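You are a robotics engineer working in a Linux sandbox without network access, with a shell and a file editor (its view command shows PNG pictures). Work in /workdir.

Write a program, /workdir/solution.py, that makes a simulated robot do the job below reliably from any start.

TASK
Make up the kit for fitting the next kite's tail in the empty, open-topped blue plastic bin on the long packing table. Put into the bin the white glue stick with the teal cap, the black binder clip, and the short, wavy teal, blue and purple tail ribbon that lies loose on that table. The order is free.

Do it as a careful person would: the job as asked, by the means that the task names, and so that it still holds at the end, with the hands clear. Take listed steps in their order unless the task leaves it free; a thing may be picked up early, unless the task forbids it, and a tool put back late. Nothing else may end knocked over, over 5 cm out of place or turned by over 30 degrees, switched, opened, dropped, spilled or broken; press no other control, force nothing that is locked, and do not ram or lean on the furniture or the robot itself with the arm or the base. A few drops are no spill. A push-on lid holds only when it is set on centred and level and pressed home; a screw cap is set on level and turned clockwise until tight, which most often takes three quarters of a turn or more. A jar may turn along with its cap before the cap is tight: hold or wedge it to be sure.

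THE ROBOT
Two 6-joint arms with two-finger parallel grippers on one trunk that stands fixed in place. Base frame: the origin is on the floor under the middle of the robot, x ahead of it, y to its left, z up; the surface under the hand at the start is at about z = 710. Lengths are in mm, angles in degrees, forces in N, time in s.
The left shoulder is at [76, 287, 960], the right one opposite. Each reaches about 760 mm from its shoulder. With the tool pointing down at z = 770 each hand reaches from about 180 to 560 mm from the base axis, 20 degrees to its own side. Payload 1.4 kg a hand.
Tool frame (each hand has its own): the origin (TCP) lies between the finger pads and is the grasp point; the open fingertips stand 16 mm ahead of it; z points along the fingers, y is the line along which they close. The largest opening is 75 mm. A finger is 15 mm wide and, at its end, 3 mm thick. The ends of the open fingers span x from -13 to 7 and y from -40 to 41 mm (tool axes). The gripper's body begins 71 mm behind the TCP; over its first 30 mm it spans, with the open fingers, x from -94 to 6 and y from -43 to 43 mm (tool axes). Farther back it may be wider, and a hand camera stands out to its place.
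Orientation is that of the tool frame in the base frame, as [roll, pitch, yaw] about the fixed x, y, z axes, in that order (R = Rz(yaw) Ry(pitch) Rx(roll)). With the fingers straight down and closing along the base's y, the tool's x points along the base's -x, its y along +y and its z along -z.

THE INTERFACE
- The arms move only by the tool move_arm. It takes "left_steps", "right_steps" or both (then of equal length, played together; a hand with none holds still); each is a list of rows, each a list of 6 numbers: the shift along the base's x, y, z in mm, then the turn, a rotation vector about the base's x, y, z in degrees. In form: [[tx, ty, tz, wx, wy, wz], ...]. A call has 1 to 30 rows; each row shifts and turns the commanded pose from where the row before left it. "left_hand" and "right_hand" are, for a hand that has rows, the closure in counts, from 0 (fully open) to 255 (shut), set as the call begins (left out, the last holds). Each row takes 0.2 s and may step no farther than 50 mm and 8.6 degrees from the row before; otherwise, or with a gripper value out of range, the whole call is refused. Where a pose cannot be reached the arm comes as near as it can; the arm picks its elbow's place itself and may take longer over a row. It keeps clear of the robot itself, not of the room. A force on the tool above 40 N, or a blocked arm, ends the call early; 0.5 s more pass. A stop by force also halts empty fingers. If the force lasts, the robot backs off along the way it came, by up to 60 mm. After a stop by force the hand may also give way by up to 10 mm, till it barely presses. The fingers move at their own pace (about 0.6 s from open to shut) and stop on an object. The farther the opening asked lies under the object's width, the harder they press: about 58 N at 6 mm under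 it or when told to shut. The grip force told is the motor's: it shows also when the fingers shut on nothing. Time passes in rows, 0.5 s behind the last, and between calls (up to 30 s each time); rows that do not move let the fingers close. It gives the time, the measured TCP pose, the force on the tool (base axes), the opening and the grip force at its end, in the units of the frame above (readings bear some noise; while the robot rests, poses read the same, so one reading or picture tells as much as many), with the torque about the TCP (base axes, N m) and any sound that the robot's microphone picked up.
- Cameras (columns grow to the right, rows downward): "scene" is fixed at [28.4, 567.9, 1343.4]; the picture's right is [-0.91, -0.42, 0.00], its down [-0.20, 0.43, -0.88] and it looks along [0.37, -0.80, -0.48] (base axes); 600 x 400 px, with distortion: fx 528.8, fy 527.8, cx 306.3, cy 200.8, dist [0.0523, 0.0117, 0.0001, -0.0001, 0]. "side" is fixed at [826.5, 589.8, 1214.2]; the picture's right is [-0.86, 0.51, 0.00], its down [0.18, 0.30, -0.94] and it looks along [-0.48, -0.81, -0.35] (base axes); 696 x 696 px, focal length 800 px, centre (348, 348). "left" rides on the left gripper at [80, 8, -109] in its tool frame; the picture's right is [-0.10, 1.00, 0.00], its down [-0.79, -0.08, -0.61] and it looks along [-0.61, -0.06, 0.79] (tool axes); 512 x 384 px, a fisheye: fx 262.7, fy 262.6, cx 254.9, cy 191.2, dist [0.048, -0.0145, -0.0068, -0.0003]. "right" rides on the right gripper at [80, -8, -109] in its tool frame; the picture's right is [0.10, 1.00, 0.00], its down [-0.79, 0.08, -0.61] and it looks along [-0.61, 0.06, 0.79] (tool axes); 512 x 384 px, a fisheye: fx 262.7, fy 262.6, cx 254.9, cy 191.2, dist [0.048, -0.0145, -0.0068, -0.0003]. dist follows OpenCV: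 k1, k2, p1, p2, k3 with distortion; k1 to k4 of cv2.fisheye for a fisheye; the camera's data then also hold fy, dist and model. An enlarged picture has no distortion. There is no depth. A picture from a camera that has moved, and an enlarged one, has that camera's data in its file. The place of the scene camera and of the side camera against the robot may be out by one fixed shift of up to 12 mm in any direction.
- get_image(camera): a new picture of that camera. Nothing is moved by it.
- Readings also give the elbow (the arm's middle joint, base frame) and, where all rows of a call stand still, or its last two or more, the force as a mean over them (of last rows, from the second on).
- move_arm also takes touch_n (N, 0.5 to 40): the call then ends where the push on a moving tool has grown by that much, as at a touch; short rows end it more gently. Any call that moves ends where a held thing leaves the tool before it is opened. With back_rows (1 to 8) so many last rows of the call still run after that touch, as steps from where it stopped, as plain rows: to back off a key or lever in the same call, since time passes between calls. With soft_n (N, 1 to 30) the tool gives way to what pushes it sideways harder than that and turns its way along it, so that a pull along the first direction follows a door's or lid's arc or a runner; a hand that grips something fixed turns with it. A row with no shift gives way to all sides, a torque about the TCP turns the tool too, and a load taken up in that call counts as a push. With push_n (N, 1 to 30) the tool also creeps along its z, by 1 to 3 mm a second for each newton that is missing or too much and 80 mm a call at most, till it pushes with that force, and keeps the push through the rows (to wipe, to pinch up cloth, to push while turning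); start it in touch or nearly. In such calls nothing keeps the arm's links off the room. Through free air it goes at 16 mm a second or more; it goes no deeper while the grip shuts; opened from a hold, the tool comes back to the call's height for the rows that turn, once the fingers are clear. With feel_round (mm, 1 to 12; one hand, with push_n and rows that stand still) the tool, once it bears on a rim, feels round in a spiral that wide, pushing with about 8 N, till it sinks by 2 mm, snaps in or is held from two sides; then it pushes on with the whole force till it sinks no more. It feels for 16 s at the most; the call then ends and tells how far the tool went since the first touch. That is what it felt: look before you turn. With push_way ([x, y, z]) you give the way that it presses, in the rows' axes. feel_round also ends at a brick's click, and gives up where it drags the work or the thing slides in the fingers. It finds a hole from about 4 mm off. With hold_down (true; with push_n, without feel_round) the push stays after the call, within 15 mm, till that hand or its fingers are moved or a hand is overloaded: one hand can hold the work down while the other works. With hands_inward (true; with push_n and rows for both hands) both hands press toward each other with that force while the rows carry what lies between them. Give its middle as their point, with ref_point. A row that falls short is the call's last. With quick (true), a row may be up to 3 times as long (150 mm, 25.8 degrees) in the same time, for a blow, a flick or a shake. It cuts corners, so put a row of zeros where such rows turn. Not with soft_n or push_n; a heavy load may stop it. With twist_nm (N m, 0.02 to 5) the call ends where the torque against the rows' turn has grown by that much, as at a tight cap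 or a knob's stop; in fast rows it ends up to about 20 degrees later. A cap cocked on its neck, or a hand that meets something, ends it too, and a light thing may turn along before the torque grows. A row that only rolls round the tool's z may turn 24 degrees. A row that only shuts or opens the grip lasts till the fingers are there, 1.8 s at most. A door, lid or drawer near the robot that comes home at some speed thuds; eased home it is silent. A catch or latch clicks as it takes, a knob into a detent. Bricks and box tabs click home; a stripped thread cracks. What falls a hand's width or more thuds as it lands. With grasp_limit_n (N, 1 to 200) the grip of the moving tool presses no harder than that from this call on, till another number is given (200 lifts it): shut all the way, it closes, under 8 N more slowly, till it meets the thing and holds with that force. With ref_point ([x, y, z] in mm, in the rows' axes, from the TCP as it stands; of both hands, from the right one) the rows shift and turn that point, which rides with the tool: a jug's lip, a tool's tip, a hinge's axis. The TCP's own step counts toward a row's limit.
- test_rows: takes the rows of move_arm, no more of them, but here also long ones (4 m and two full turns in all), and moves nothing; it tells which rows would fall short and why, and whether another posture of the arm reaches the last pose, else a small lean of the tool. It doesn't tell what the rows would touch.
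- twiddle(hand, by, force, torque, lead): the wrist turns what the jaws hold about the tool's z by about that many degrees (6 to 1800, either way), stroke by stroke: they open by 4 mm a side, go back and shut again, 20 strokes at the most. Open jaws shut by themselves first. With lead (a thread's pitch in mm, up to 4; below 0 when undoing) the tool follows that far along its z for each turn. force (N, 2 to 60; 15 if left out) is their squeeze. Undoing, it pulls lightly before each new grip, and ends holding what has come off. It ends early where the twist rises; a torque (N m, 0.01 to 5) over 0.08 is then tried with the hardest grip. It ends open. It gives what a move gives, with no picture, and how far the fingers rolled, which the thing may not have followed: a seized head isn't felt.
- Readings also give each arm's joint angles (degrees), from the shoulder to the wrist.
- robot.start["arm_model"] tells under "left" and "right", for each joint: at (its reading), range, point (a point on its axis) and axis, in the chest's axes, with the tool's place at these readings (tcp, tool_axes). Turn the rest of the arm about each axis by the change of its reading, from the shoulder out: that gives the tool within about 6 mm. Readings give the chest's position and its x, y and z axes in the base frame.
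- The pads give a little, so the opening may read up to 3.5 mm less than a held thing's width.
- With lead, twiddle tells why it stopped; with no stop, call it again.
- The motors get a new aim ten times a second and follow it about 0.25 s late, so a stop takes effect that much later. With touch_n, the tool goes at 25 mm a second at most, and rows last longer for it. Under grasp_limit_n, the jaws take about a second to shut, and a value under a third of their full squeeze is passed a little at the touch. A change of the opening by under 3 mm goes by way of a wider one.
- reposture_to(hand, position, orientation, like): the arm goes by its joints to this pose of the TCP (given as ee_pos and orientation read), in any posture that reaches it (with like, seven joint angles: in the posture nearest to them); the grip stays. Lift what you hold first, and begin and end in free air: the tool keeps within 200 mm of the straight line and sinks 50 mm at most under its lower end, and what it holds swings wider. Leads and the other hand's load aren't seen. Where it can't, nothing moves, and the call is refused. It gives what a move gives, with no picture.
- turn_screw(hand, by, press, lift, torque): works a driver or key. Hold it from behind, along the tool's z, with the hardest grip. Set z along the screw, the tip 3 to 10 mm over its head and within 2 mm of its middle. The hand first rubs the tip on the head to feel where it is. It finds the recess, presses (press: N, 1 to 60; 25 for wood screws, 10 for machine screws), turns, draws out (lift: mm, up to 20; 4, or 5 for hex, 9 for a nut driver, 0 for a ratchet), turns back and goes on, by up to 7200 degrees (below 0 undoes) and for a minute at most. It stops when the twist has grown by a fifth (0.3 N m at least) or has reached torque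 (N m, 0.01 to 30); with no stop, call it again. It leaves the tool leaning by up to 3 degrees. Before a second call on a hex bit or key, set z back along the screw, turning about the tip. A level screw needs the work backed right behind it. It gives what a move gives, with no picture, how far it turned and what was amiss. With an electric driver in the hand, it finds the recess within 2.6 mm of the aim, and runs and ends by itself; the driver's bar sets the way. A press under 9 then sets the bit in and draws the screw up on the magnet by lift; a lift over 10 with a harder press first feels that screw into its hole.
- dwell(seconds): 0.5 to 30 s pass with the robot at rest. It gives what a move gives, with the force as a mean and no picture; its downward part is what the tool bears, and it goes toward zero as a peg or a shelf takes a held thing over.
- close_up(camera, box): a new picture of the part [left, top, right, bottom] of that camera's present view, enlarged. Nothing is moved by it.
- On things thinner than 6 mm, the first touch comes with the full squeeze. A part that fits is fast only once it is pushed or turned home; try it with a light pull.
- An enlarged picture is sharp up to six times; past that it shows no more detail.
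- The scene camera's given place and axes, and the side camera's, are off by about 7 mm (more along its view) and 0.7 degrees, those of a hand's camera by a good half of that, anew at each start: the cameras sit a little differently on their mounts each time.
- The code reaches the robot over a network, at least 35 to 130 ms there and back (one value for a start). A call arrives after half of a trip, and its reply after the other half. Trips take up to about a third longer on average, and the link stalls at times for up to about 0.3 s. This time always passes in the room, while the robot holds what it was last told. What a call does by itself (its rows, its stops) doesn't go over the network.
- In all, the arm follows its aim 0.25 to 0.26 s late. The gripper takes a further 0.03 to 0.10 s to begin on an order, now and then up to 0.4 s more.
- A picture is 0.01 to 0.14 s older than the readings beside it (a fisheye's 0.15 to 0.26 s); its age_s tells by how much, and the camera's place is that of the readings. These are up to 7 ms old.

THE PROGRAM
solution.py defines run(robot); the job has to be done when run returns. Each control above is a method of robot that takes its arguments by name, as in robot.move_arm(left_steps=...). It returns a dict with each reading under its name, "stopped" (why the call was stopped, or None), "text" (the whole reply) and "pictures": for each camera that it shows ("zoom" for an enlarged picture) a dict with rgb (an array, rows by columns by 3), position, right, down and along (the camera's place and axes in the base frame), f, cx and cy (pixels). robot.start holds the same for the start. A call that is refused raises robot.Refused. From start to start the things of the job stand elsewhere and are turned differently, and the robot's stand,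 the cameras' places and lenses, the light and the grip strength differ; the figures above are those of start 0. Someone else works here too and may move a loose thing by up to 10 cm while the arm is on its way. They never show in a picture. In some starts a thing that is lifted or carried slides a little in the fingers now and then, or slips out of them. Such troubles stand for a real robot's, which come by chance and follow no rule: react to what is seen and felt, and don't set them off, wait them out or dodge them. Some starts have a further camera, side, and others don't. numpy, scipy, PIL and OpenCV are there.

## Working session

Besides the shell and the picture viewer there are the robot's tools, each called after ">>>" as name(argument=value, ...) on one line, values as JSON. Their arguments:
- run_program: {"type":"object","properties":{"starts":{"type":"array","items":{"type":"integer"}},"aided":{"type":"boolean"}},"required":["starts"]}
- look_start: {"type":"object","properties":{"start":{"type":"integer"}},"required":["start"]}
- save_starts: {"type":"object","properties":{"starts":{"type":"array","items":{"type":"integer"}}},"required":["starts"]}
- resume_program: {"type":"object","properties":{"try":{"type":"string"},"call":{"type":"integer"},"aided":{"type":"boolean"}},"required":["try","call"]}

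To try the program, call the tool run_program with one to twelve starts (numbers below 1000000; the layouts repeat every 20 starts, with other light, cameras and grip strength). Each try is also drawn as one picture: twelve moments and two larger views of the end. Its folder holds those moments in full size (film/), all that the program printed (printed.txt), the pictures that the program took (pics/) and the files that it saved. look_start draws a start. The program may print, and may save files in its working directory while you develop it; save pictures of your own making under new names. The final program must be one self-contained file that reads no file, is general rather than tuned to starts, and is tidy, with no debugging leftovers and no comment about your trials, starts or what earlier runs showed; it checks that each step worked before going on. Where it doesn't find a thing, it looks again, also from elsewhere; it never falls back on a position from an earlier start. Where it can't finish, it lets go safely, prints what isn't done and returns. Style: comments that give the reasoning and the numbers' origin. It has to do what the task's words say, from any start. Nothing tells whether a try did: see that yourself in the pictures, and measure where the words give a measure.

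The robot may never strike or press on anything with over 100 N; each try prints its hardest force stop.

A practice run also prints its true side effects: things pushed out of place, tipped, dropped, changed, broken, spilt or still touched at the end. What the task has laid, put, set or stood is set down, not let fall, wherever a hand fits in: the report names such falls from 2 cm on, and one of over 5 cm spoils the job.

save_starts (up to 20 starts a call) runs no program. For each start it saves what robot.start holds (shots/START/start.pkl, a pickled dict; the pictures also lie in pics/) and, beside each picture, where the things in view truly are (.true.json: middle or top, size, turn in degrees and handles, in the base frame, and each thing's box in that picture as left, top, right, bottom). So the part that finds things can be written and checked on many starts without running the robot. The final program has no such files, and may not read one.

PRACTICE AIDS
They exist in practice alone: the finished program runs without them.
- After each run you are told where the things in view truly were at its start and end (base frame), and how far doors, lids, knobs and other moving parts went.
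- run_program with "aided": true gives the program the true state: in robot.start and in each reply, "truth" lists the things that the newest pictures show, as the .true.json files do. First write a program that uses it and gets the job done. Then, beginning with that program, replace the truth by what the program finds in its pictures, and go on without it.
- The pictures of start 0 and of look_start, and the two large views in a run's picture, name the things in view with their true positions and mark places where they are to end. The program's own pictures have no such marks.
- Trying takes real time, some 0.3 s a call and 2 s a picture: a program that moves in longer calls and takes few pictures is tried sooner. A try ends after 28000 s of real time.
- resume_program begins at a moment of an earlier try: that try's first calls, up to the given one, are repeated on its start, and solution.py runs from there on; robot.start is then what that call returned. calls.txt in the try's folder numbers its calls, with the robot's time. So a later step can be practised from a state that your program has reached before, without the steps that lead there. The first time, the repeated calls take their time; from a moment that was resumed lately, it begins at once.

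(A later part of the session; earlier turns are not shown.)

```bash
cd /workdir; cat src/p4*.py src/p5*.py
```

```text
# ------------------------------------------------------------------- colours

WOOD = np.array([152.0, 110.0, 67.0])   # the table's colour in a balanced picture


def ramp(value, low, high):
    return np.clip((value - low) / (high - low), 0, 1)


def band(hue, low, high):
    return ramp(hue, low - 5, low + 5) * ramp(hue, high + 5, high - 5)


def hsv(rgb):
    return cv2.split(cv2.cvtColor(np.float32(rgb) / 255, cv2.COLOR_RGB2HSV))


def wood_colour(views):
    """The table's colour as this camera sees it, which tells its colour cast."""
    pixels = np.vstack([view.rgb[::3, ::3] for view in views])
    hue, saturation, value = hsv(pixels)
    return np.median(pixels[(hue > 20) & (hue < 50) & (saturation > 0.35) & (saturation < 0.8)
                            & (value > 0.2) & (value < 0.95)], axis=0)


def classify(view, wood):
    """Give the view a map, 0 to 1, of each colour that matters. Hue and
    saturation hold in sun and shade alike. In balanced pictures they measure:
    wood 30 and 0.55, bin 218 to 250 and over 0.25, cap 165 to 187 and 0.3 to 0.6,
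    ribbon 170 to 335 and over 0.55, clip and stick's body under 0.3. Where only
    the wood's glow lights the stick, its cap goes to 140 and its body to 0.37."""
    view.balanced = np.float32(view.rgb * (WOOD / wood))
    hue, saturation, value = hsv(view.balanced + 2)
    view.free = np.float32(free_of_hand(view, 3))
    wooden = band(hue, 21, 42) * ramp(saturation, 0.28, 0.42)
    lit = np.median(value[wooden > 0.5]) if wooden.sum() > 3000 else WOOD[0] / 255
    warm = np.maximum(band(hue, 5, 60), ramp(saturation, 0.3, 0.18))
    grey = warm * ramp(saturation, 0.44, 0.3)
    # Blur tints the rim of a dark thing with the wood round it.
    dull = warm * ramp(saturation, 0.5, 0.36)
    view.maps = {
        'wood': wooden,
        'grey': grey,
        'black': dull * ramp(value / lit, 0.85, 0.6),
        'white': warm * ramp(saturation, 0.46, 0.36) * ramp(value / lit, 0.3, 0.5),
        'teal': band(hue, 120, 196) * ramp(saturation, 0.12, 0.22) * ramp(saturation, 0.78, 0.66),
        'blue': band(hue, 214, 265) * ramp(saturation, 0.12, 0.24),
        'ribbon': band(hue, 158, 342) * ramp(saturation, 0.3, 0.45),
        'colour': (1 - band(hue, 18, 50)) * ramp(saturation, 0.25, 0.4)}


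def mosaic(views, images, grid, hiding=()):
    """The views' images averaged at the grid's points, and how many views see
    each point. What the things in hiding cover is left out."""
    total = count = 0
    for view, image in zip(views, images):
        free = view.free.copy()
        for thing in hiding:
            box, masks = draw(view, thing.parts())
            free[box] *= cv2.dilate(np.max(masks, axis=0), disc(3)) == 0
        seen = view.sample(np.dstack([np.atleast_3d(image) * free[..., None], free]), grid)
        total, count = total + seen[..., :-1], count + seen[..., -1]
    return np.squeeze(total / np.maximum(count, 0.3)[..., None]), count


def colour_mosaic(views, name, grid, hiding=()):
    return mosaic(views, [view.maps[name] for view in views], grid, hiding)


def peaks(score, grid, count, apart):
    """The grid's points with the highest scores, each well apart from the others."""
    score = score.copy()
    for _ in range(count):
        best = np.unravel_index(score.argmax(), score.shape)
        if score[best] <= 0:
            return
        yield grid[best]
        score[norm(grid - grid[best]) < apart] = 0


# -------------------------------------------------------------------- shapes

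def draw(view, parts):
    """The window of the picture that the parts fall in, and each part's mask in
    it. A part is a list of solids, given as points, and of flat faces."""
    outlines = [[(view.project(points), solid) for points, solid in part] for part in parts]
    every = np.vstack([pixels for part in outlines for pixels, _ in part])
    size = view.rgb.shape[1::-1]
    low = np.clip(every.min(0) - 6, 0, np.subtract(size, 2)).astype(int)
    high = np.clip(every.max(0) + 7, low + 2, size).astype(int)
    masks = []
    for part in outlines:
        mask = np.zeros((high - low)[::-1], np.uint8)
        for pixels, solid in part:
            corners = ((pixels - low) * 16).astype(np.int32)
            cv2.fillPoly(mask, [cv2.convexHull(corners) if solid else corners], 255,
                         cv2.LINE_AA, shift=4)
        masks.append(mask.astype(np.float32) / 255)
    return (slice(low[1], high[1]), slice(low[0], high[0])), masks


class Shape:
    """A rigid thing at a place p with axes R, that can be laid over pictures."""

    PARTS = ()   # in its own axes, each part hiding those after it

    def __init__(self, p, R):
        self.p, self.R = np.array(p, float), R

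    def placed(self, points):
        return points @ self.R.T + self.p

    def parts(self):
        return [[(self.placed(points), solid) for points, solid in part] for part in self.PARTS]

    def moved(self, x, y, yaw=0.0):
        return type(self)(self.p + (x, y, 0), about(2, yaw) @ self.R)

    def evidence(self, view):
        """For each part a map from -1 (not its colour) to 1 (its colour)."""
        raise NotImplementedError

    def overlay(self, view):
        """For each part: the evidence under it, and how many of its pixels are in sight."""
        if type(self) not in view.evidence:
            view.evidence[type(self)] = [image * view.free for image in self.evidence(view)]
        box, masks = draw(view, self.parts())
        sums, open_to_sight = [], 1
        for mask, image in zip(masks, view.evidence[type(self)]):
            mask, open_to_sight = mask * open_to_sight, open_to_sight * (1 - mask)
            sums.append(((mask * image[box]).sum(), (mask * view.free[box]).sum()))
        return np.array(sums, float)

    def support(self, views):
        return sum(self.overlay(view)[:, 0].sum() for view in views)

    def match(self, views):
        """For each part, from -1 to 1, how well the views bear it out; 0 if unseen."""
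        sums = sum(self.overlay(view) for view in views)
        return sums[:, 0] / (sums[:, 1] + 30)

    def fitted(self, views, strides, move=None, precision=0.04):
        """The shape shifted to where the views support it best, by four strides
        at most in each argument of move, so that it can't slide off to a look-alike."""
        move, strides = move or self.moved, np.array(strides, float)
        start = np.vstack([np.zeros(len(strides)), np.eye(len(strides))]) - 0.2
        best = minimize(lambda x: -move(*x * strides).support(views), start[0],
                        method='Nelder-Mead', bounds=[(-4, 4)] * len(strides),
                        options={'initial_simplex': start, 'xatol': precision, 'fatol': np.inf})
        return move(*best.x * strides)


def bin_faces():
    """The bin's floor and walls: 232 by 145 at the rim, a little less at the
    foot, 125 high, and cut down to 69 between two cheeks at its +x end."""
    def at(x, y, z):
        return x * (112 + z * 4 / 125), y * (69.5 + z * 3 / 125), z
    faces = [[at(-1, -1, 0), at(1, -1, 0), at(1, 1, 0), at(-1, 1, 0)],
             [at(-1, -1, 0), at(-1, 1, 0), at(-1, 1, 125), at(-1, -1, 125)],
             [at(1, -1, 0), at(1, 1, 0), at(1, 1, 125), at(1, 0.87, 125), at(1, 0.87, 69),
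              at(1, -0.87, 69), at(1, -0.87, 125), at(1, -1, 125)]]
    faces += [[at(-1, y, 0), at(1, y, 0), at(1, y, 125), at(-1, y, 125)] for y in (-1, 1)]
    # The fisheye bends long edges, so they are drawn in pieces.
    return [(outline(face, 40), False) for face in faces]


class Bin(Shape):
    PARTS = (bin_faces(),)
    HEIGHT, FLOOR = 125.0, 5.0

    def evidence(self, view):
        # A wall seen edge-on mirrors the table and turns dark grey, and the label is white.
        maps = view.maps
        likeness = np.maximum(np.maximum(maps['blue'], 0.85 * maps['black']), 0.4 * maps['grey'])
        return [2 * likeness - 1]

    def either_way(self, views):
        """The closest fit with the cut-down wall at whichever end the views favour."""
        ends = [self.moved(0, 0, yaw).fitted(views, (20, 8, 4), precision=0.1) for yaw in (0, 180)]
        return max(ends, key=lambda end: end.support(views)).fitted(views, (3, 3, 1.5))

    def local(self, points):
        return (points - np.float32(self.p)) @ np.float32(self.R)

    def holds(self, point):
        return bool((np.abs(self.local(point)[:2]) < (112, 70)).all())

    def open_to(self, camera, rays):
        """Which of these rays from a camera above pass in through the rim. A
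        ledge narrows it at the back."""
        reach = (TABLE + self.HEIGHT - camera[..., 2]) / np.minimum(rays[..., 2], -1e-3)
        x, y, _ = np.moveaxis(self.local(camera + rays * reach[..., None]), -1, 0)
        return (x > -100) & (x < 110) & (np.abs(y) < 65)

    def distance(self, points):
        """Distance of points from the walls, which are some 5 mm thick with their ribs."""
        x, y, z = np.moveaxis(self.local(points), -1, 0)
        y = np.abs(y)
        above, across = np.maximum(z - self.HEIGHT, 0) ** 2, np.maximum(y - 73, 0) ** 2
        sides = np.maximum(np.abs(x) - 117, 0) ** 2 + np.maximum(np.abs(y - 70.5) - 2.5, 0) ** 2
        back = np.maximum(np.abs(x + 113) - 3, 0) ** 2 + across
        ledge = (np.maximum(np.abs(x + 110) - 6, 0) ** 2 + across
                 + np.maximum(np.abs(z - 109) - 9, 0) ** 2)
        front = np.maximum(np.abs(x - 113.5) - 3.5, 0) ** 2
        low = front + across + np.maximum(z - 70, 0) ** 2
        cheeks = front + np.maximum(np.abs(y - 67.5) - 5.5, 0) ** 2
        tall = np.minimum(np.minimum(sides, back), cheeks) + above
        return np.sqrt(np.minimum(np.minimum(tall, ledge), low))


class Stick(Shape):
    """25 across and 97 long about its middle, with the domed cap toward its +z."""
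    NAME = 'glue stick'
    RADIUS, HALF = 12.3, 48.5
    PARTS = ([(np.vstack([ring(11.5, 11), ring(11.5, 43), ring(8, 47.5)]), True)],
             [(np.vstack([ring(10.5, -47.5), ring(11, 11)]), True)])
    POINTS = np.vstack([ring(12.3, z, 8) for z in np.linspace(-48.5, 47, 7)])

    @property
    def upright(self):
        return self.R[2, 2] > 0.9

    def evidence(self, view):
        # The body has teal print on it.
        maps = view.maps
        return [2 * maps['teal'] - 1, 2 * np.maximum(maps['white'], 0.5 * maps['teal']) - 1]

    def distance(self, points):
        local = (points - self.p) @ self.R
        return np.hypot(np.maximum(norm(local[..., :2]) - self.RADIUS, 0),
                        np.maximum(np.abs(local[..., 2]) - self.HALF, 0))


class Clip(Shape):
    """A wedge 32 wide along its y, lying on one side, with wire handles that
    reach out along +x from its thin edge. Its place is the middle of the wedge."""
    NAME = 'binder clip'
    REST = 7.0
    WEDGE = np.array([(x, y, z) for x, z in ((-8, -7), (11, -7), (11, -3), (-4, 8))
                      for y in (-16, 16)], float)
    # Drawing adds a pixel all round, which matters on so small a thing.
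    PARTS = ([(0.92 * WEDGE, True)],)
    POINTS = np.vstack([WEDGE, [(x, y, -3) for x in (22, 32, 42) for y in (-7, 7)]])

    def evidence(self, view):
        # It is black, but glare can turn a face white.
        return [2 * np.maximum(view.maps['black'], 0.75 * view.maps['grey']) - 1]

    def wires(self, views, hiding):
        """How much more two thin lines show where the handles would be than beside them."""
        grid = self.placed(level_grid((16, 38), (-20, 20.1), -2, 1.0))
        greys = [np.log(view.balanced[..., :2].sum(-1) + 20) for view in views]
        lines = [np.abs(grey - cv2.medianBlur(grey, 5)) for grey in greys]
        across = np.median(mosaic(views, lines, grid, hiding)[0], axis=0)
        beside = np.median(np.append(across[:8], across[-8:]))
        return min(across[11:19].max(), across[22:30].max()) - beside

    def distance(self, points):
        local = np.abs((points - self.p) @ self.R - (17, 0, 1))
        return norm(np.maximum(local - (26, 16, 9), 0))


class Patch:
    """Something of no fixed shape: a mask on a level grid, and the height of its top."""

    def __init__(self, mask, grid, top):
        self.mask, self.grid, self.top = mask, grid, top
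        self.step = grid[1, 0, 0] - grid[0, 0, 0]
        self.field = self.step * cv2.distanceTransform(np.uint8(~mask), cv2.DIST_L2, 5)

    def distance(self, points):
        cells = np.rint((points[..., :2] - self.grid[0, 0, :2]) / self.step).astype(int)
        inside = np.clip(cells, 0, np.subtract(self.mask.shape, 1))
        aside = self.field[inside[..., 0], inside[..., 1]] + self.step * norm(cells - inside)
        return np.hypot(aside, np.maximum(points[..., 2] - self.top, 0))


class Ribbon(Patch):
    """20 wide and some 220 long. Its hue runs from teal to magenta, so it tells
    the place along it; the blue middle arches about 10 off the table."""
    NAME = 'ribbon'
    LEVEL, MIDDLE_HUE = 4.0, 220.0

    def __init__(self, mask, grid, hue):
        super().__init__(mask, grid, grid[0, 0, 2] + 8)
        self.hue, self.cells, self.hues = hue, grid[mask], hue[mask]
        self.p = self.cells.mean(0)

    def crossing(self, point):
        """The middle of the band next to this point, the band's direction there,
        and how plainly it runs that way (0 to 1)."""
        for _ in range(3):
            near = self.cells[norm(self.cells[:, :2] - point[:2]) < 22]
            if len(near) < 12:
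                return point, 0.0, 0.0
            spreads, ways = np.linalg.eigh(np.cov(near[:, :2].T))
            across = np.append(ways[:, 0], 0)
            point = point + across * ((near.mean(0) - point) @ across)
        return point, bearing(ways[:, 1]), 1 - spreads[0] / spreads[1]


# ------------------------------------------------------------ finding things

# The part of the table that either hand can reach.
SEARCH = (190, 800), (-380, 380)


def around(point, radius):
    return (point[0] - radius, point[0] + radius), (point[1] - radius, point[1] + radius)


def find_bin(views):
    grid = level_grid(*SEARCH, TABLE + 40, 5.0)
    blue, count = colour_mosaic(views, 'blue', grid)
    solid = np.float32((blue > 0.7) & (count > min(1.5, len(views) - 0.5)))
    for x, y, _ in peaks(cv2.GaussianBlur(solid, (0, 0), 10), grid, 1, 0):
        guesses = [Bin((x, y, TABLE), about(2, yaw)).fitted(views, (25, 25, 15), precision=0.2)
                   for yaw in range(0, 360, 45)]
        best = max(guesses, key=lambda guess: guess.support(views))
        if best.match(views)[0] > 0.65:
            return best
    return None


def find_stick(views):
    """The stick, standing or lying, from where its cap shows in all the views."""
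    guesses = []
    for height in (85.0, Stick.RADIUS):
        grid = level_grid(*SEARCH, TABLE + height, 3.0)
        teal, count = colour_mosaic(views, 'teal', grid)
        score = cv2.GaussianBlur(teal * np.minimum(count, 2.5), (0, 0), 2) - 0.4
        for x, y, _ in peaks(score, grid, 3, 25):
< truncated lines 334-494 >
...world[..., points[:, 2] < -45, 2] - TABLE).min(-1)
    world = np.concatenate([world, motor_points(arm, p, R)], -2)
    for obstacle in obstacles:
        least = np.minimum(least, obstacle.distance(world).min(-1))
    return least


def lowest(points, R):
    """The height of the lowest of these tool points over the TCP."""
    return (R[..., 2, :] @ points.T).min(-1)


def room(clear):
    """Worth of a clearance: the first millimetres count threefold."""
    return np.minimum(clear, AMPLE) - 2 * np.maximum(10 - clear, 0)


def ease(margin):
    """Worth, in mm of clearance, of having degrees to spare in the joints."""
    return 0.5 * np.minimum(margin, 8) - 10 * np.maximum(1 - margin, 0)


class Path:
    """Tool poses from a place among the things up to free air, and their least clearance."""

    def __init__(self, arm, obstacles, points, p, R, straight=0.0, top=SAFE):
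        """Climb step by step, swerving and leaning to keep clear and within
        reach; but straight up for the first stretch, between the open fingers."""
        self.arm, self.obstacles, self.points, self.straight = arm, obstacles, points, straight
        self.poses = [(p, R)]
        self.clear = float(clearance(arm, obstacles, points, p, R))
        foot, last = p[2], np.zeros(6)
        while p[2] + lowest(points, R) < top and len(self.poses) < 30:
            steps = np.vstack([np.zeros(6), last, RANDOM.uniform(-1, 1, (120, 6))])
            steps *= RANDOM.uniform(0.3, 1, (len(steps), 1)) if len(self.poses) % 2 else 1
            if p[2] - foot < straight:
                steps = steps[:1]
            places = p + steps[:, :3] * (7, 7, 0) + RISE * UP
            axes = turn(steps[:, 3:] * 3.5) @ R
            margin = arm.joints_for(places, axes)[1]
            clear = clearance(arm, obstacles, points, places, axes)
            # A look one step further up steers round what overhangs the hand.
            ahead = clearance(arm, obstacles, points, places + RISE * UP, axes)
            worth = (np.minimum(clear, AMPLE) + 0.5 * np.minimum(ahead, AMPLE) + ease(margin)
                     - 0.5 * norm(steps))
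            best = worth.argmax()
            p, R, last = places[best], axes[best], steps[best]
            self.poses.append((p, R))
            self.clear = min(self.clear, clear[best] if margin[best] > 0 else -1)

    def clearances(self, q):
        return clearance(self.arm, self.obstacles, self.points, *self.arm.true_pose(q))

    def smoothed(self):
        """The poses with the jitter taken out where it gains no room: each time a
        joint turns back, its friction throws the tool off by millimetres."""
        q = self.arm.joints_for(*map(np.array, zip(*self.poses)))[0]
        wanted = np.minimum(self.clearances(q), min(self.clear + 3, AMPLE))
        free = np.arange(len(q)) > self.straight / RISE
        for _ in range(25):
            tried = np.vstack([q[:1], (q[:-2] + 2 * q[1:-1] + q[2:]) / 4, q[-1:]])
            q = np.where((free & (self.clearances(tried) > wanted - 1))[:, None], tried, q)
        return list(zip(*self.arm.true_pose(q)))


class Grip:
    """A way to take a thing: the hand, its pose, its opening, the way up from
    there, and the way down to where the thing is to go."""

    def __init__(self, hand, p, R, gap, worth, clear):
        self.hand, self.p, self.R, self.gap = hand, p, R, gap
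        self.worth, self.clear = worth, clear
        self.way_up = self.way_down = None


def grip_choices(thing):
    """The sorts of grip that the thing allows. Each has the point between the pads
    that is to meet the thing, the openings to come with, and rows of (x, y, yaw,
    dislike) that say where to close and along what. Dislike is in mm of clearance."""
    def across(point, way, skews, dislike, per_square):
        return [(*point[:2], way + flip + sign * skew, dislike + per_square * skew ** 2)
                for flip in (0, 180) for skew in skews for sign in (-1, 1) if skew or sign > 0]

    if isinstance(thing, Ribbon):
        # The fingertips go down on either side of the band, best where it arches.
        rows = []
        for hue in (195, 205, 213, 220, 228, 240, 260, 290):
            cells = thing.cells[np.abs(thing.hues - hue) < 4 + 0.1 * max(hue - 225, 0)]
            if len(cells) > 5:
                point, way, plain = thing.crossing(np.median(cells, axis=0))
                dislike = 2.5 * np.log1p(abs(hue - Ribbon.MIDDLE_HUE) / 6) + max(6 - 10 * plain, 0)
                rows += across(point, way, (0, 15, 35, 60, 90), dislike, 0.007)
        return [((0, 0, TIP), (44,), rows)] if rows else []
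    if isinstance(thing, Clip):
        # Its ends are its only parallel faces; taken far askew, it squirts away.
        # Where they can't be reached, the handles, 14 across, will do.
        way, handles = bearing(thing.R[:, 0]), thing.placed(np.array([32, 0, 0]))
        return [((-1, 0, 11), (56, 47, 41), across(thing.p, way, (0, 6, 12, 18), 0, 0.05)),
                ((-1, 0, 13), (36, 28), across(handles, way, (0, 10, 20, 30), 14, 0.015))]
    if thing.upright:
        return [((-2, 0, 4), (62, 48), across(thing.p, 0, range(0, 91, 10), 0, 0))]
    axis = thing.R[:, 2]
    return [((-3, 0, 6), (50, 38, 33),
             [row for along in (-32, -16, 0, 16, 32) for row in
              across(thing.p + along * axis, bearing(axis), (0, 10, 20), 0.12 * abs(along), 0.02)])]


def grips(arm, hand, thing, obstacles):
    """This hand's best grips of the thing: one for each pitch and side, best first.
    One that all but brushes something is left in, as the last resort."""
    standing = isinstance(thing, Stick) and thing.upright
    # Beyond these pitches the camera, or the fingers' root, would meet the table.
    pitches = (0, 10, 20, 28, 35, 42, 50) if standing else (-28, -20, -10, 0, 10, 20, 30, 38, 45)
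    rolls = (0,) if standing or isinstance(thing, Ribbon) else (-8, 0, 8)
    sorts = [(contact, gap, 0.04 * (gaps[0] - gap) ** 2, np.array(rows).T)
             for contact, gaps, rows in grip_choices(thing) for gap in gaps]
    found = {}
    for (contact, gap, narrow, (x, y, yaw, dislike)), pitch, roll in product(sorts, pitches, rolls):
        R, points = attitude(yaw, pitch, roll), hand_points(hand, gap)
        p = np.stack([x, y, 0 * x], -1) - R @ contact
        dislike = dislike + narrow + 0.5 * abs(roll)
        if standing:
            # By the cap, 20 under its top: deep enough to slide a little.
            p[:, 2] += thing.p[2] + Stick.HALF - 20
        else:
            # The tips graze the table for the ribbon and just clear it otherwise.
            p[:, 2] = (TABLE + (0 if isinstance(thing, Ribbon) else 2)
                       - lowest(points[points[:, 2] > 0], R))
            dislike += 0.08 * abs(pitch - 5) + 0.5 * max(pitch - 25, 0)
        margin = arm.joints_for(p, R)[1]
        clear = np.min([clearance(arm, obstacles, points, p + rise * UP, R)
                        for rise in (0, 20, 40)], 0)
        worth = room(clear) + ease(margin) - dislike - arm.dislike(p, R)
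        for k in np.nonzero((margin > 1) & (clear > 0))[0]:
            kind = pitch, standing or np.cos(np.radians(yaw[k] - yaw[0])) > 0
            if kind not in found or worth[k] > found[kind].worth:
                found[kind] = Grip(hand, p[k], R[k], gap, worth[k], clear[k])
    return sorted(found.values(), key=lambda grip: -grip.worth)


class Load:
    """What a hand holds: its kind, its place and axes in the tool's axes, and
    the opening that lets it go."""

    def __init__(self, thing, p, R):
        self.kind = type(thing)
        self.top = SAFE + (HANGS if self.kind is Ribbon else SLIDES)
        if self.kind is Ribbon:
            self.p, self.R, self.points = np.array([0, 0, TIP]), np.eye(3), np.zeros((0, 3))
            # It hangs from the tips and lies on the floor before they reach it.
            self.standing, self.rest, self.release = False, 8.0, 20.0
        else:
            self.p, self.R = (thing.p - p) @ R, R.T @ thing.R
            self.points = (thing.placed(thing.POINTS) - p) @ R
            self.standing = self.kind is Stick and thing.upright
            self.rest = (Clip.REST if self.kind is Clip else
                         Stick.HALF if self.standing else Stick.RADIUS)
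            self.release = 46.0 if self.kind is Clip else 42.0 if self.standing else 36.0

    def level(self, yaw):
        """Tool axes in which a standing load is upright, and turned by this yaw."""
        return about(2, yaw) @ Rotation.align_vectors([UP], [self.R[:, 2]])[0].as_matrix()


def plan_release(arm, hand, load, bin_, obstacles, contents):
    """The way out of the bin from the best pose for letting go, and its worth.
    contents are points on what already lies there."""
    points = np.vstack([hand_points(hand, load.release), load.points])
    floor = TABLE + Bin.FLOOR

    def poses(x):
        """Tool poses of rows (x, y in the bin, yaw, pitch, roll, height over the floor)."""
        R = load.level(x[:, 2]) if load.standing else attitude(*x[:, 2:5].T)
        p = bin_.placed(x[:, :3] * (1, 1, 0)) - R @ load.p
        p[:, 2] = floor - lowest(points, R) + (0 if load.standing else x[:, 5])
        return p, R

    def judge(x, points):
        p, R = poses(x)
        middle, margin = p + R @ load.p, arm.joints_for(p, R)[1]
        # A fall counts from 20 on, so 12 is the most to plan for without need.
        fall = np.maximum(middle[:, 2] - floor - load.rest, 0)
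        worth = ease(margin) - arm.dislike(p, R) - 0.3 * fall - 0.7 * np.maximum(fall - 12, 0)
        # The stick topples if its foot, 25 across, is set on anything.
        apart = norm(middle[:, None, :2] - contents[:, :2]).min(1, initial=40)
        worth += (0.6 if load.kind is Stick else 0.05) * (apart - 40)
        if load.kind is not Stick:
            # Keep the end nearer the robot free: the stick can't be stood at the other.
            worth += 0.06 * np.minimum(middle[:, 0] - bin_.p[0], 20)
        if load.kind is Ribbon:
            # Its ends reach 110 from the grip and must not lie over a wall, least
            # of all the low one.
            worth -= (0.3 * np.maximum(x[:, 0] - 25, 0) + 0.1 * np.maximum(-x[:, 0] - 30, 0)
                      + 0.06 * np.abs(x[:, 1]))
        return p, R, worth + room(clearance(arm, obstacles, points, p, R))

    # Sift poses within reach, which are few if the bin stands far off, and then
    # improve the best of them by ever smaller changes.
    low, high = np.array([-95, -55, -180, -30, -42, 0]), np.array([95, 55, 180, 55, 42, 35])
    x, wanted = np.zeros((0, 6)), 1000 if load.standing else 6000
    for _ in range(8):
        if len(x) < wanted:
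            drawn = RANDOM.uniform(low, high, (3 * wanted, 6))
            x = np.vstack([x, drawn[arm.joints_for(*poses(drawn))[1] > 0]])[:wanted]
    if len(x) < 40:
        return None, -np.inf
    x = x[np.argsort(-judge(x, points[::2])[2])[:200]]
    worth = judge(x, points)[2]
    beyond = np.eye(6)[2] * 90
    for keep, spread in zip((40, 30, 20, 12, 12, 8, 8), (0.08, 0.06, 0.05, 0.04, 0.03, 0.02, 0.01)):
        x = x[np.argsort(-worth)[:keep]]
        tries = RANDOM.normal(0, spread, (keep, 30, 6)) * np.minimum(high - low, 120)
        tries[:, 0] = 0
        tries = np.clip(x[:, None] + tries, low - beyond, high + beyond)
        worths = judge(tries.reshape(-1, 6), points)[2].reshape(keep, -1)
        x, worth = tries[np.arange(keep), worths.argmax(1)], worths.max(1)

    best, most = None, -np.inf
    for p, R, worth in sorted(zip(*judge(x, points)), key=lambda pose: -pose[2]):
        if worth > most:
            path = Path(arm, obstacles, points, p, R, 30 if load.standing else 0, load.top)
            worth += room(path.clear) - room(clearance(arm, obstacles, points, p, R))
            if path.clear > TIGHT and worth > most:
                best, most = path, worth
    return best, most


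def plan_set_down(arm, hand, load, R, spots, obstacles):
    """The way up from the first of these spots of the table where the load can
    be set down, leaning as it did when it was taken with the tool axes R."""
    points = np.vstack([hand_points(hand, load.release), load.points])
    for spot, yaw in product(spots, (0, -30, 30, -60, 60)):
        axes = about(2, yaw) @ R
        p = spot - axes @ load.p
        p[2] = TABLE - lowest(points, axes)
        if (arm.joints_for(p, axes)[1] > 4 and arm.dislike(p, axes) < 1
                and clearance(arm, obstacles, points, p, axes) > 15):
            path = Path(arm, obstacles, points, p, axes, 30, load.top)
            if path.clear > 12:
                return path
    return None


def plan_move(arms, thing, obstacles, plan_way_down):
    """The grip from which the thing can best be both taken and set down, or None.
    plan_way_down gives, for a grip and its load, a path and that path's worth."""
    best, most = None, -np.inf
    for hand, arm in arms.items():
        solved = 0
        for grip in grips(arm, hand, thing, obstacles)[:8]:
            # No way down is worth more than ample clearance with joints to spare.
            if solved >= 3 or grip.worth + AMPLE + 3 < most:
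                break
            load = Load(thing, grip.p, grip.R)
            points = np.vstack([hand_points(hand, grip.gap), load.points])
            grip.way_up = Path(arm, obstacles, points, grip.p, grip.R, 36, load.top)
            if grip.way_up.clear <= 0:
                continue
            grip.way_down, worth = plan_way_down(grip, load)
            worth += grip.worth + room(grip.way_up.clear) - room(grip.clear)
            if worth > most:
                best, most = grip, worth
            # How the ribbon was taken makes no difference to laying it down.
            solved += 3 if load.kind is Ribbon else 0 if load.standing else 1
    return best


def plan_look_in(lens, bin_, spot):
    """A pose in free air from which this view's camera sees the most of the bin's
    floor, above all round this spot."""
    arm, offset, mount = lens.arm, *lens.arm.camera_on_tool()
    x = RANDOM.uniform((-240, -150, 10, -130, -20, -40), (20, 150, 90, 130, 25, 40), (12000, 6))
    R = attitude(*x[:, 3:].T)
    p = bin_.p + x[:, :3]
    p[:, 2] = SAFE + x[:, 2] - lowest(hand_points(lens.hand, OPEN), R)
    within = arm.joints_for(p, R)[1] > 4
    p, R = p[within], R[within]
    camera = (p + R @ offset)[:, None]
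    floor = bin_.placed(level_grid((-96, 97), (-56, 57), Bin.FLOOR, 16).reshape(-1, 3))
    rays = floor - camera
    pixels = lens.pixels(rays @ R @ mount).round().astype(int)
    free = np.pad(free_of_hand(lens, 8), 1)
    columns, rows = np.moveaxis(np.clip(pixels + 1, 0, np.subtract(free.shape[::-1], 1)), -1, 0)
    seen = free[rows, columns] * bin_.open_to(camera, rays)
    weights = 0.1 + np.exp(-(norm(floor[:, :2] - spot[:2]) / 40) ** 2)
    best = (seen @ weights / weights.sum() - 0.001 * norm(camera[:, 0] - spot)).argmax()
    return p[best], R[best]
```

```bash
cd /workdir; cat src/p6*.py src/p7*.py
```

```text
# -------------------------------------------------------------------- motion

# Degrees by which friction holds each joint back, whichever way it moves.
LAG = np.array([0.15, 0.6, 0.35, 0.2, 0.25, 0.25])
# The most that the aim is corrected by, in mm and degrees. The arm gives about
# 0.5 N for each mm, so a blocked hand presses with less than 20 N.
TRIM = np.array([8.0, 8.0, 12.0, 1.5, 1.5, 1.5])
REST = [[0.0] * 6] * 2   # still rows, in which the soft arm comes to rest
# What the opening reads on each thing: its width, less up to 3.5 that the pads
# give. The ribbon reads 1.5 and empty fingers 0, give or take 0.25.
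HELD = {Clip: (8, 42), Ribbon: (0.7, 22), Stick: (18, 29)}


class Setback(Exception):
    """A step did not turn out as planned, so the table must be looked at anew."""


class Hand:
    """One arm with its gripper and camera, steered by where the tool truly is."""

    def __init__(self, robot, name):
        self.robot, self.name = robot, name
        self.arm, self.reply = Arm(robot.start, name), robot.start
        self.first_view = View(self.arm, name, robot.start['pictures'][name], robot.start)
        self.wood = None
        self.grip = self.load = None
        self.trail = []   # the poses by which it has come down from free air
        self.aim_where_it_is()

    def aim_where_it_is(self):
        self.aim, self.goal = read_pose(self.reply, self.name), self.joints
        self.lead, self.trim = np.zeros(6), np.zeros(6)

    @property
    def joints(self):
        return self.arm.inverse(*read_pose(self.reply, self.name))[0]

    @property
    def pose(self):
        return self.arm.true_pose(self.joints)

    @property
    def gap(self):
        return self.reply[self.name + '_finger_gap']

    def holds(self):
        low, high = HELD[self.load.kind]
        return low < self.gap < high

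    def look(self):
        picture = self.robot.get_image(camera=self.name)['pictures'][self.name]
        view = View(self.arm, self.name, picture, self.reply)
        if self.wood is not None:
            classify(view, self.wood)
        return view

    def play(self, rows, **options):
        """Send rows, and tell whether all were run."""
        try:
            self.reply = self.robot.move_arm(**{self.name + '_steps': rows}, **options)
        except self.robot.Refused as refusal:
            self.goal = self.joints
            raise Setback(f'a move was refused: {refusal}') from refusal
        for row in rows:
            self.aim = self.aim[0] + row[:3], turn(row[3:]) @ self.aim[1]
        # A call that ends early leaves the robot aiming at where it has got to.
        astray = norm(read_pose(self.reply, self.name)[0] - self.aim[0]) > 50
        if self.reply['stopped'] or 'out of reach' in self.reply['text'] or astray:
            self.aim_where_it_is()
            if self.reply['stopped']:
                raise Setback(f"the {self.name} arm was stopped: {self.reply['stopped']}")
            return False
        return True

    def set_gap(self, gap):
        self.play(REST, **{self.name + '_hand': int(round(255 * (1 - gap / OPEN)))})

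    def drive(self, course, stride):
        """Run through these joint readings. A joint that turns back is given its
        slack on top, and part of the last miss is made up for: all of it would
        set the arm hunting."""
        (p, R), (p_now, R_now) = self.arm.forward(self.goal), read_pose(self.reply, self.name)
        trim = np.clip(self.trim + 0.6 * np.append(p - p_now, turn_between(R_now, R)), -TRIM, TRIM)
        aims = [self.goal + self.lead]
        for q in course:
            self.lead, self.goal = np.clip(self.lead + q - self.goal, -LAG, LAG), q
            pieces = int(2 * np.abs(q + self.lead - aims[-1]).max()) + 2
            aims += list(np.linspace(aims[-1], q + self.lead, pieces + 1)[1:])
        places, axes = self.arm.forward(np.array(aims[1:]))
        places, axes, self.trim = places + trim[:3], turn(trim[3:]) @ axes, trim
        # The half-degree pieces are joined into rows of one stride or 5 degrees.
        rows, last = [], self.aim
        for k, pose in enumerate(zip(places, axes), 1):
            shift, swing = pose[0] - last[0], turn_between(last[1], pose[1])
            if norm(shift) > stride or norm(swing) > 5 or k == len(places):
                parts = int(max(norm(shift) / 48, norm(swing) / 8.4)) + 1
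                rows += [(np.append(shift, swing) / parts).tolist()] * parts
                last = pose
                if len(rows) >= 26 or k == len(places):
                    if not self.play(rows + REST):
                        return
                    rows = []

    def step(self, p, R):
        self.drive([self.arm.joints_for(p, R)[0]], 8.0)

    def give_in(self):
        """Stop pressing on whatever holds the hand back."""
        self.goal, self.trim = self.joints, np.zeros(6)
        self.drive([self.goal], 8.0)

    def miss(self, p, R):
        # A degree moves the far parts of the hand by some 2 mm.
        now = self.pose
        return max(norm(now[0] - p), 2 * norm(turn_between(now[1], R)))

    def settle(self, p, R, within, tries=3):
        """Correct the pose till it is within so many mm, and tell whether it is."""
        for _ in range(tries):
            if self.miss(p, R) > within:
                self.step(p, R)
        return self.miss(p, R) <= within

    def travel(self, p, R):
        """Go through free air by the joints, with the shoulder raised on the way
        as far as it takes to keep the hand and its load over everything."""
        points, top = hand_points(self.name, OPEN), SAFE + 20
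        if self.load:
            points, top = np.vstack([points, self.load.points]), self.load.top
        part = np.linspace(0, 1, 41)[:, None]
        for _ in range(3):
            direct = self.goal + part * (self.arm.joints_for(p, R)[0] - self.goal)
            for hump in range(0, 33, 2):
                course = direct - hump * np.sin(np.pi * part) * np.eye(6)[1]
                places, axes = self.arm.true_pose(course)
                heights = places[:, 2] + lowest(points, axes)
                if heights.min() > min(heights[0], heights[-1], top) - 3:
                    break
            self.drive(course[1:], 28.0)
            miss = self.miss(p, R)
            if miss > 6 and (np.abs(self.trim) >= TRIM).any():
                # Nothing holds it back up here, so it is the reckoning of the aim that is out.
                self.aim_where_it_is()
            if miss < 14:
                return
        raise Setback(f'the {self.name} arm fell short of its pose')

    def follow(self, p, R):
        """One step along a path. Friction explains a miss of 10 mm, but not one that lasts."""
        self.step(p, R)
        if not self.settle(p, R, 9):
            self.give_in()
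            raise Setback(f'something holds the {self.name} hand back')

    def descend(self, poses):
        for pose in poses:
            self.trail.append(pose)
            self.follow(*pose)

    def land(self, p, R, press=0.0):
        """Sink to the foot of a path, and so much deeper, unless something bears
        the hand before."""
        for _ in range(3):
            self.step(p - press * UP, R)
            if self.pose[0][2] < p[2] - press + 1.5:
                break

    def ascend(self):
        """Go back up the trail."""
        # What was added to the aim while landing would now hold the hand down.
        height, self.trim[2] = self.pose[0][2], max(self.trim[2], -2)
        self.trail[1:] = [pose for pose in self.trail[1:] if pose[0][2] > height + 4]
        while self.trail:
            self.follow(*self.trail.pop())

    def park(self):
        """Stand aside, high up and out of the other arm's way."""
        self.travel(np.array([260.0, 380.0 * SIDE[self.name], 1000.0]), DOWN)


# ------------------------------------------------------------------- the job

# Where the right hand looks from (x, y, z, yaw, pitch, roll); the left mirrors it.
# Every joint differs between them, as the calibration needs, and the last two
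# look along the table from its side, past the bin's walls.
LOOKOUTS = ((300, -130, 960, 0, 0, 0), (330, -50, 900, -45, 0, 0), (380, -20, 930, 0, 10, 0),
            (450, -10, 930, 25, 20, 0), (530, -20, 910, 90, 0, -30), (380, -30, 900, 90, 0, -10))
KIT = (Clip, Ribbon, Stick)
HOVER = 3      # steps above a path's foot from which the thing is looked at again
ROUNDS = 10    # how often the table is surveyed before giving up
# Pictures that show nothing of use make a fit fail with one of the last three.
TROUBLES = (Setback, ValueError, IndexError, cv2.error)


def lookouts(hand, elsewhere):
    """The hand's poses for a survey; if elsewhere, each drawn anew from round about."""
    mirror = -SIDE[hand.name]
    for lookout in LOOKOUTS:
        strays = RANDOM.uniform((-40, -80, 0, -30, -8, -8), (40, 50, 30, 30, 8, 8), (20, 6))
        x = (lookout + elsewhere * strays) * (1, mirror, 1, mirror, 1, mirror)
        p, R = x[:, :3], attitude(*x[:, 3:].T)
        best = np.minimum(hand.arm.joints_for(p, R)[1], 5).argmax()
        yield p[best], R[best]


def seen_again(thing, view, grip, hiding):
    """By how much the grip must shift to meet the thing as this close view shows
    it, or None if the thing is not about there any more."""
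    if isinstance(thing, Ribbon):
        spot = grip.p + TIP * grip.R[:, 2]
        colour, count = colour_mosaic([view], 'ribbon', thing.cells[None], hiding)
        pieces = ribbon_pieces([view], hiding, around(spot, 60))
        piece = min(pieces, key=lambda piece: piece.distance(spot), default=None)
        note('overlap', (colour @ count[0]) / count.sum(), count.mean())
        if piece is None or piece.distance(spot) > 15 or colour @ count[0] < 0.45 * count.sum():
            return None
        # Only the place across the band matters.
        across = grip.R[:, 1]
        return across * ((piece.crossing(spot)[0] - spot) @ across)
    seen = thing.fitted([view], (4, 4) if isinstance(thing, Stick) and thing.upright else (4, 4, 6))
    shift, ray = seen.p - thing.p, unit(thing.p - view.position)
    # The flatter the view, the less it tells of the distance along it.
    along = unit(ray * (1, 1, 0))
    shift -= along * (shift @ along) * 0.25 / (0.25 + ray[2] ** 2)
    swing = norm(turn_between(thing.R, seen.R))
    note('refit', thing.match([view]), seen.match([view]), seen.p - thing.p, shift, swing, ray[2])
    return shift if seen.match([view]).min() > 0.2 and norm(shift) < 11 and swing < 18 else None


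class Job:
    """What is known of the table, and the steps that pack the kit."""

    def __init__(self, robot):
        self.hands = {name: Hand(robot, name) for name in HANDS}
        self.arms = {name: hand.arm for name, hand in self.hands.items()}
        self.bin = self.clutter = self.bare = self.covered = self.blemishes = None
        self.loose = {}     # for each kind on the table, the thing as it lies
        self.packed = {}    # for each kind in the bin, its place in the bin's own axes
        self.in_sight = {}  # the same for what the last look into the bin showed
        self.stick_moved = False
        self.fruitless = 0  # surveys after which there was nothing to be done

    def survey(self, elsewhere):
        views = []
        for hand in self.hands.values():
            for pose in lookouts(hand, elsewhere):
                hand.travel(*pose)
                views.append(hand.look())
            hand.park()
        if any(hand.wood is None for hand in self.hands.values()):
            views += [hand.first_view for hand in self.hands.values()]
            if not calibrate(self.arms, views):
                raise Setback('the pictures do not agree well enough to steer by')
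            for name, hand in self.hands.items():
                hand.wood = wood_colour([view for view in views if view.hand == name])
            for view in views:
                classify(view, self.hands[view.hand].wood)
        return views

    def look_in(self, hand, spot):
        hand.travel(*plan_look_in(hand.first_view, self.bin, spot))
        view = hand.look()
        hand.park()
        return view

    def read_contents(self, views):
        signs, covered = signs_in_bin(views, self.bin)
        self.covered = INSIDE[::2, ::2][covered[::2, ::2]]
        if self.blemishes is None:
            # What looks like the clip while the bin is still empty is not the clip.
            self.blemishes = cv2.dilate(np.uint8(signs[Clip]), disc(4)) > 0
        signs[Clip] &= ~self.blemishes
        # 30 cells are a fifth of the clip, or the ribbon's end seen nearly edge-on.
        self.in_sight = {kind: np.median(INSIDE[cells], axis=0)
                         for kind, cells in signs.items() if cells.sum() > 30}
        note('in bin', *[(k.NAME[:4], int(c.sum())) for k, c in signs.items()])

    def take_stock(self, elsewhere):
        """Find the bin, what is in it, and what lies on the table."""
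        views = self.survey(elsewhere)
        found = find_bin(views)
        if found is None:
            raise Setback('the bin is not in sight')
        # Only from above do the bin's two ends differ plainly.
        self.bin = found
        above = [self.look_in(hand, found.p) for hand in self.hands.values()]
        views += above
        self.bin = found.either_way(views)
        self.read_contents(above)

        stick = find_stick(views)
        hiding = [thing for thing in (self.bin, stick) if thing]
        things = {Clip: find_clip(views, hiding), Ribbon: find_ribbon(views, hiding), Stick: stick}
        self.clutter = find_clutter(views, hiding, things[Ribbon])
        self.bare = find_bare_table(views, hiding)
        self.loose = {}
        for kind, thing in things.items():
            certain = kind in self.packed and kind in self.in_sight
            if thing and not certain and not self.bin.holds(thing.p):
                self.loose[kind] = thing
                self.packed.pop(kind, None)
            elif kind in self.in_sight and Stick not in self.packed:
                # It has fallen in. Later, the stick's shaded side could pass for the clip.
                self.packed.setdefault(kind, self.in_sight[kind])
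        note('stock', self.bin.p, bearing(self.bin.R[:, 0]), *[(k.NAME[:4], t.p.round().tolist(), k is not Ribbon and round(bearing(t.R[:, 0])), k is Stick and t.upright) for k, t in self.loose.items()])

    def obstacles(self, *left_out):
        things = [thing for kind, thing in self.loose.items() if kind not in left_out]
        return [self.bin, Beam, self.clutter] + things

    def way_into_bin(self, grip, load):
        obstacles = [self.bin, Beam]
        contents = self.bin.placed(np.vstack([self.covered, *self.packed.values()]))
        if Stick in self.packed:
            obstacles.append(Stick(self.bin.placed(self.packed[Stick]), np.eye(3)))
        elif Stick in self.loose and load.kind is not Stick:
            obstacles.append(self.loose[Stick])
        return plan_release(self.arms[grip.hand], grip.hand, load, self.bin, obstacles, contents)

    def way_to_table(self, grip, load):
        """To the bare spot that is farthest from the other things, up to a hand's breadth."""
        others = [thing for kind, thing in self.loose.items() if kind is not load.kind]
        apart = np.min([np.full(len(self.bare), 150.0), 60 + self.bin.distance(self.bare)]
                       + [thing.distance(self.bare) for thing in others], axis=0)
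        spots = self.bare[np.argsort(0.05 * norm(self.bare - grip.p) - apart)]
        path = plan_set_down(self.arms[grip.hand], grip.hand, load, grip.R, spots[:40],
                             self.obstacles(load.kind))
        return path, AMPLE if path else -np.inf

    def hindered(self, kind):
        """Whether this thing could be taken much better if the other two were gone."""
        now, alone = (
            max((grip.worth for hand, arm in self.arms.items()
                 for grip in grips(arm, hand, self.loose[kind], obstacles)), default=-99)
            for obstacles in (self.obstacles(kind), self.obstacles(*KIT)))
        note('worth', kind.NAME, now, alone)
        return alone > now + 9

    def moves(self):
        """What might be done next, best first: a kind, and the way it is to go."""
        flat = [kind for kind in (Clip, Ribbon) if kind in self.loose]
        hindered = []
        for kind in flat:
            if self.hindered(kind):
                hindered.append(kind)
            else:
                yield kind, self.way_into_bin
        if flat and Stick in self.loose and not self.stick_moved:
            yield Stick, self.way_to_table
        for kind in hindered:
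            yield kind, self.way_into_bin
        # The stick waits for the others, unless they can't be had.
        if Stick in self.loose and (len(self.packed) == len(KIT) - 1 or self.fruitless >= 3):
            yield Stick, self.way_into_bin

    def pick_up(self, hand, thing, grip):
        kind, poses = type(thing), grip.way_up.smoothed()
        hand.set_gap(grip.gap)
        hand.travel(*poses[-1])
        # The pose counts as a mishap until the step has worked.
        hand.arm.mishaps.append(poses[0])
        hand.trail = poses[-1:]
        hand.descend(poses[HOVER:-1][::-1])
        shift = seen_again(thing, hand.look(), grip, [self.bin])
        if shift is None:
            raise Setback(f'the {kind.NAME} is no longer where it was')
        note('shift', shift)
        poses = [(p + shift, R) for p, R in poses[:HOVER]]
        hand.descend(poses[:0:-1])
        hand.settle(*poses[1], 3)
        hand.land(*poses[0], press=4 if kind is Ribbon else 0)
        p, R = hand.pose
        hand.grip, hand.load = grip, Load(thing, p - shift, R)
        hand.set_gap(0)
        note('closed', hand.gap, hand.pose[0] - poses[0][0])
        if not hand.holds():
            hand.load = None
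            hand.set_gap(grip.gap)
            raise Setback(f'the fingers missed the {kind.NAME}')
        hand.ascend()
        if not hand.holds():
            raise Setback(f'the {kind.NAME} has slipped')
        hand.arm.mishaps.pop()

    def put_down(self, hand, path, into_bin=False):
        """Set the load down at the foot of the path, and tell where it is."""
        load, poses = hand.load, path.smoothed()
        foot = poses[0][0][2]
        hand.travel(*poses[-1])
        hand.arm.mishaps.append(poses[0])
        if into_bin:
            # One view places the bin to within 8 mm.
            view = hand.look()
            seen = self.bin.fitted([view], (5, 5, 2))
            note('bin', self.bin.match([view]), seen.match([view]), seen.p - self.bin.p, norm(turn_between(self.bin.R, seen.R)), hand.gap)
            if norm(seen.p - self.bin.p) > 12 or seen.match([view])[0] < 0.45:
                raise Setback('the bin is no longer where it was')
        hand.trail = poses[-1:]
        try:
            hand.descend(poses[-2:0:-1])
            hand.land(*poses[0], press=3 if load.standing else 0)
        except Setback:
            # A load that has slid in the fingers meets the ground early.
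            if hand.pose[0][2] > foot + SLIDES + 10:
                raise
        note('down', hand.gap, hand.pose[0] - poses[0][0])
        if not hand.holds():
            raise Setback(f'the {load.kind.NAME} has slipped')
        if hand.pose[0][2] > foot + 4:
            hand.give_in()
        p, R = hand.pose
        hand.load = None
        hand.set_gap(load.release)
        hand.ascend()
        hand.set_gap(OPEN)
        hand.arm.mishaps.pop()
        return p + R @ load.p

    def make_next_move(self):
        for kind, way in self.moves():
            thing = self.loose[kind]
            grip = plan_move(self.arms, thing, self.obstacles(kind), way)
            if grip:
                break
        else:
            self.fruitless += 1
            raise Setback('what is left is not in sight, or no way was found to take it')
        hand, into_bin = self.hands[grip.hand], way == self.way_into_bin
        note('plan', kind.NAME, grip.hand, (grip.p, grip.R), grip.gap, grip.way_up.clear, into_bin, grip.way_down.poses[0], grip.way_down.clear)
        self.pick_up(hand, thing, grip)
        place = self.put_down(hand, grip.way_down, into_bin)
        if not into_bin:
            # The close look before it is taken again tells whether it stands there.
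            self.stick_moved = True
            self.loose[kind] = thing.moved(*(place - thing.p)[:2])
            hand.park()
            return
        del self.loose[kind]
        self.packed[kind] = self.bin.local(place)
        self.read_contents([self.look_in(hand, place)])
        note('packed', kind.NAME, place)
        if not self.packed.keys() <= self.in_sight.keys():
            raise Setback('not all that was packed shows in the bin')

    def clear_hands(self):
        """Park both hands, open. What one still holds goes back to where it came
        from or, if that has gone wrong, to a bare spot."""
        for hand in self.hands.values():
            hand.ascend()
            if hand.load:
                hand.set_gap(0)
            if hand.load and hand.holds():
                path = hand.grip.way_up
                if hand.arm.dislike(*path.poses[0]) > 5:
                    path = self.way_to_table(hand.grip, hand.load)[0] or path
                self.put_down(hand, path)
            hand.load = None
            hand.set_gap(OPEN)
            hand.park()

    def report(self):
        for kind in KIT:
            if kind not in self.packed:
                print(f'Not done: the {kind.NAME} is not in the bin.')
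            elif kind not in self.in_sight:
                print(f'Not sure: the {kind.NAME} was put in the bin, but does not show there.')
        if all(kind in self.packed and kind in self.in_sight for kind in KIT):
            print('Done: the binder clip, the ribbon and the glue stick are in the bin.')


def run(robot):
    job = Job(robot)
    # The last two rounds only let go of whatever is still held.
    for number in range(ROUNDS + 2):
        try:
            job.clear_hands()
            if number < ROUNDS:
                job.take_stock(elsewhere=number > 0)
                while len(job.packed) < len(KIT):
                    job.make_next_move()
            break
        except TROUBLES as trouble:
            print('Setback:', trouble)
    job.report()
```

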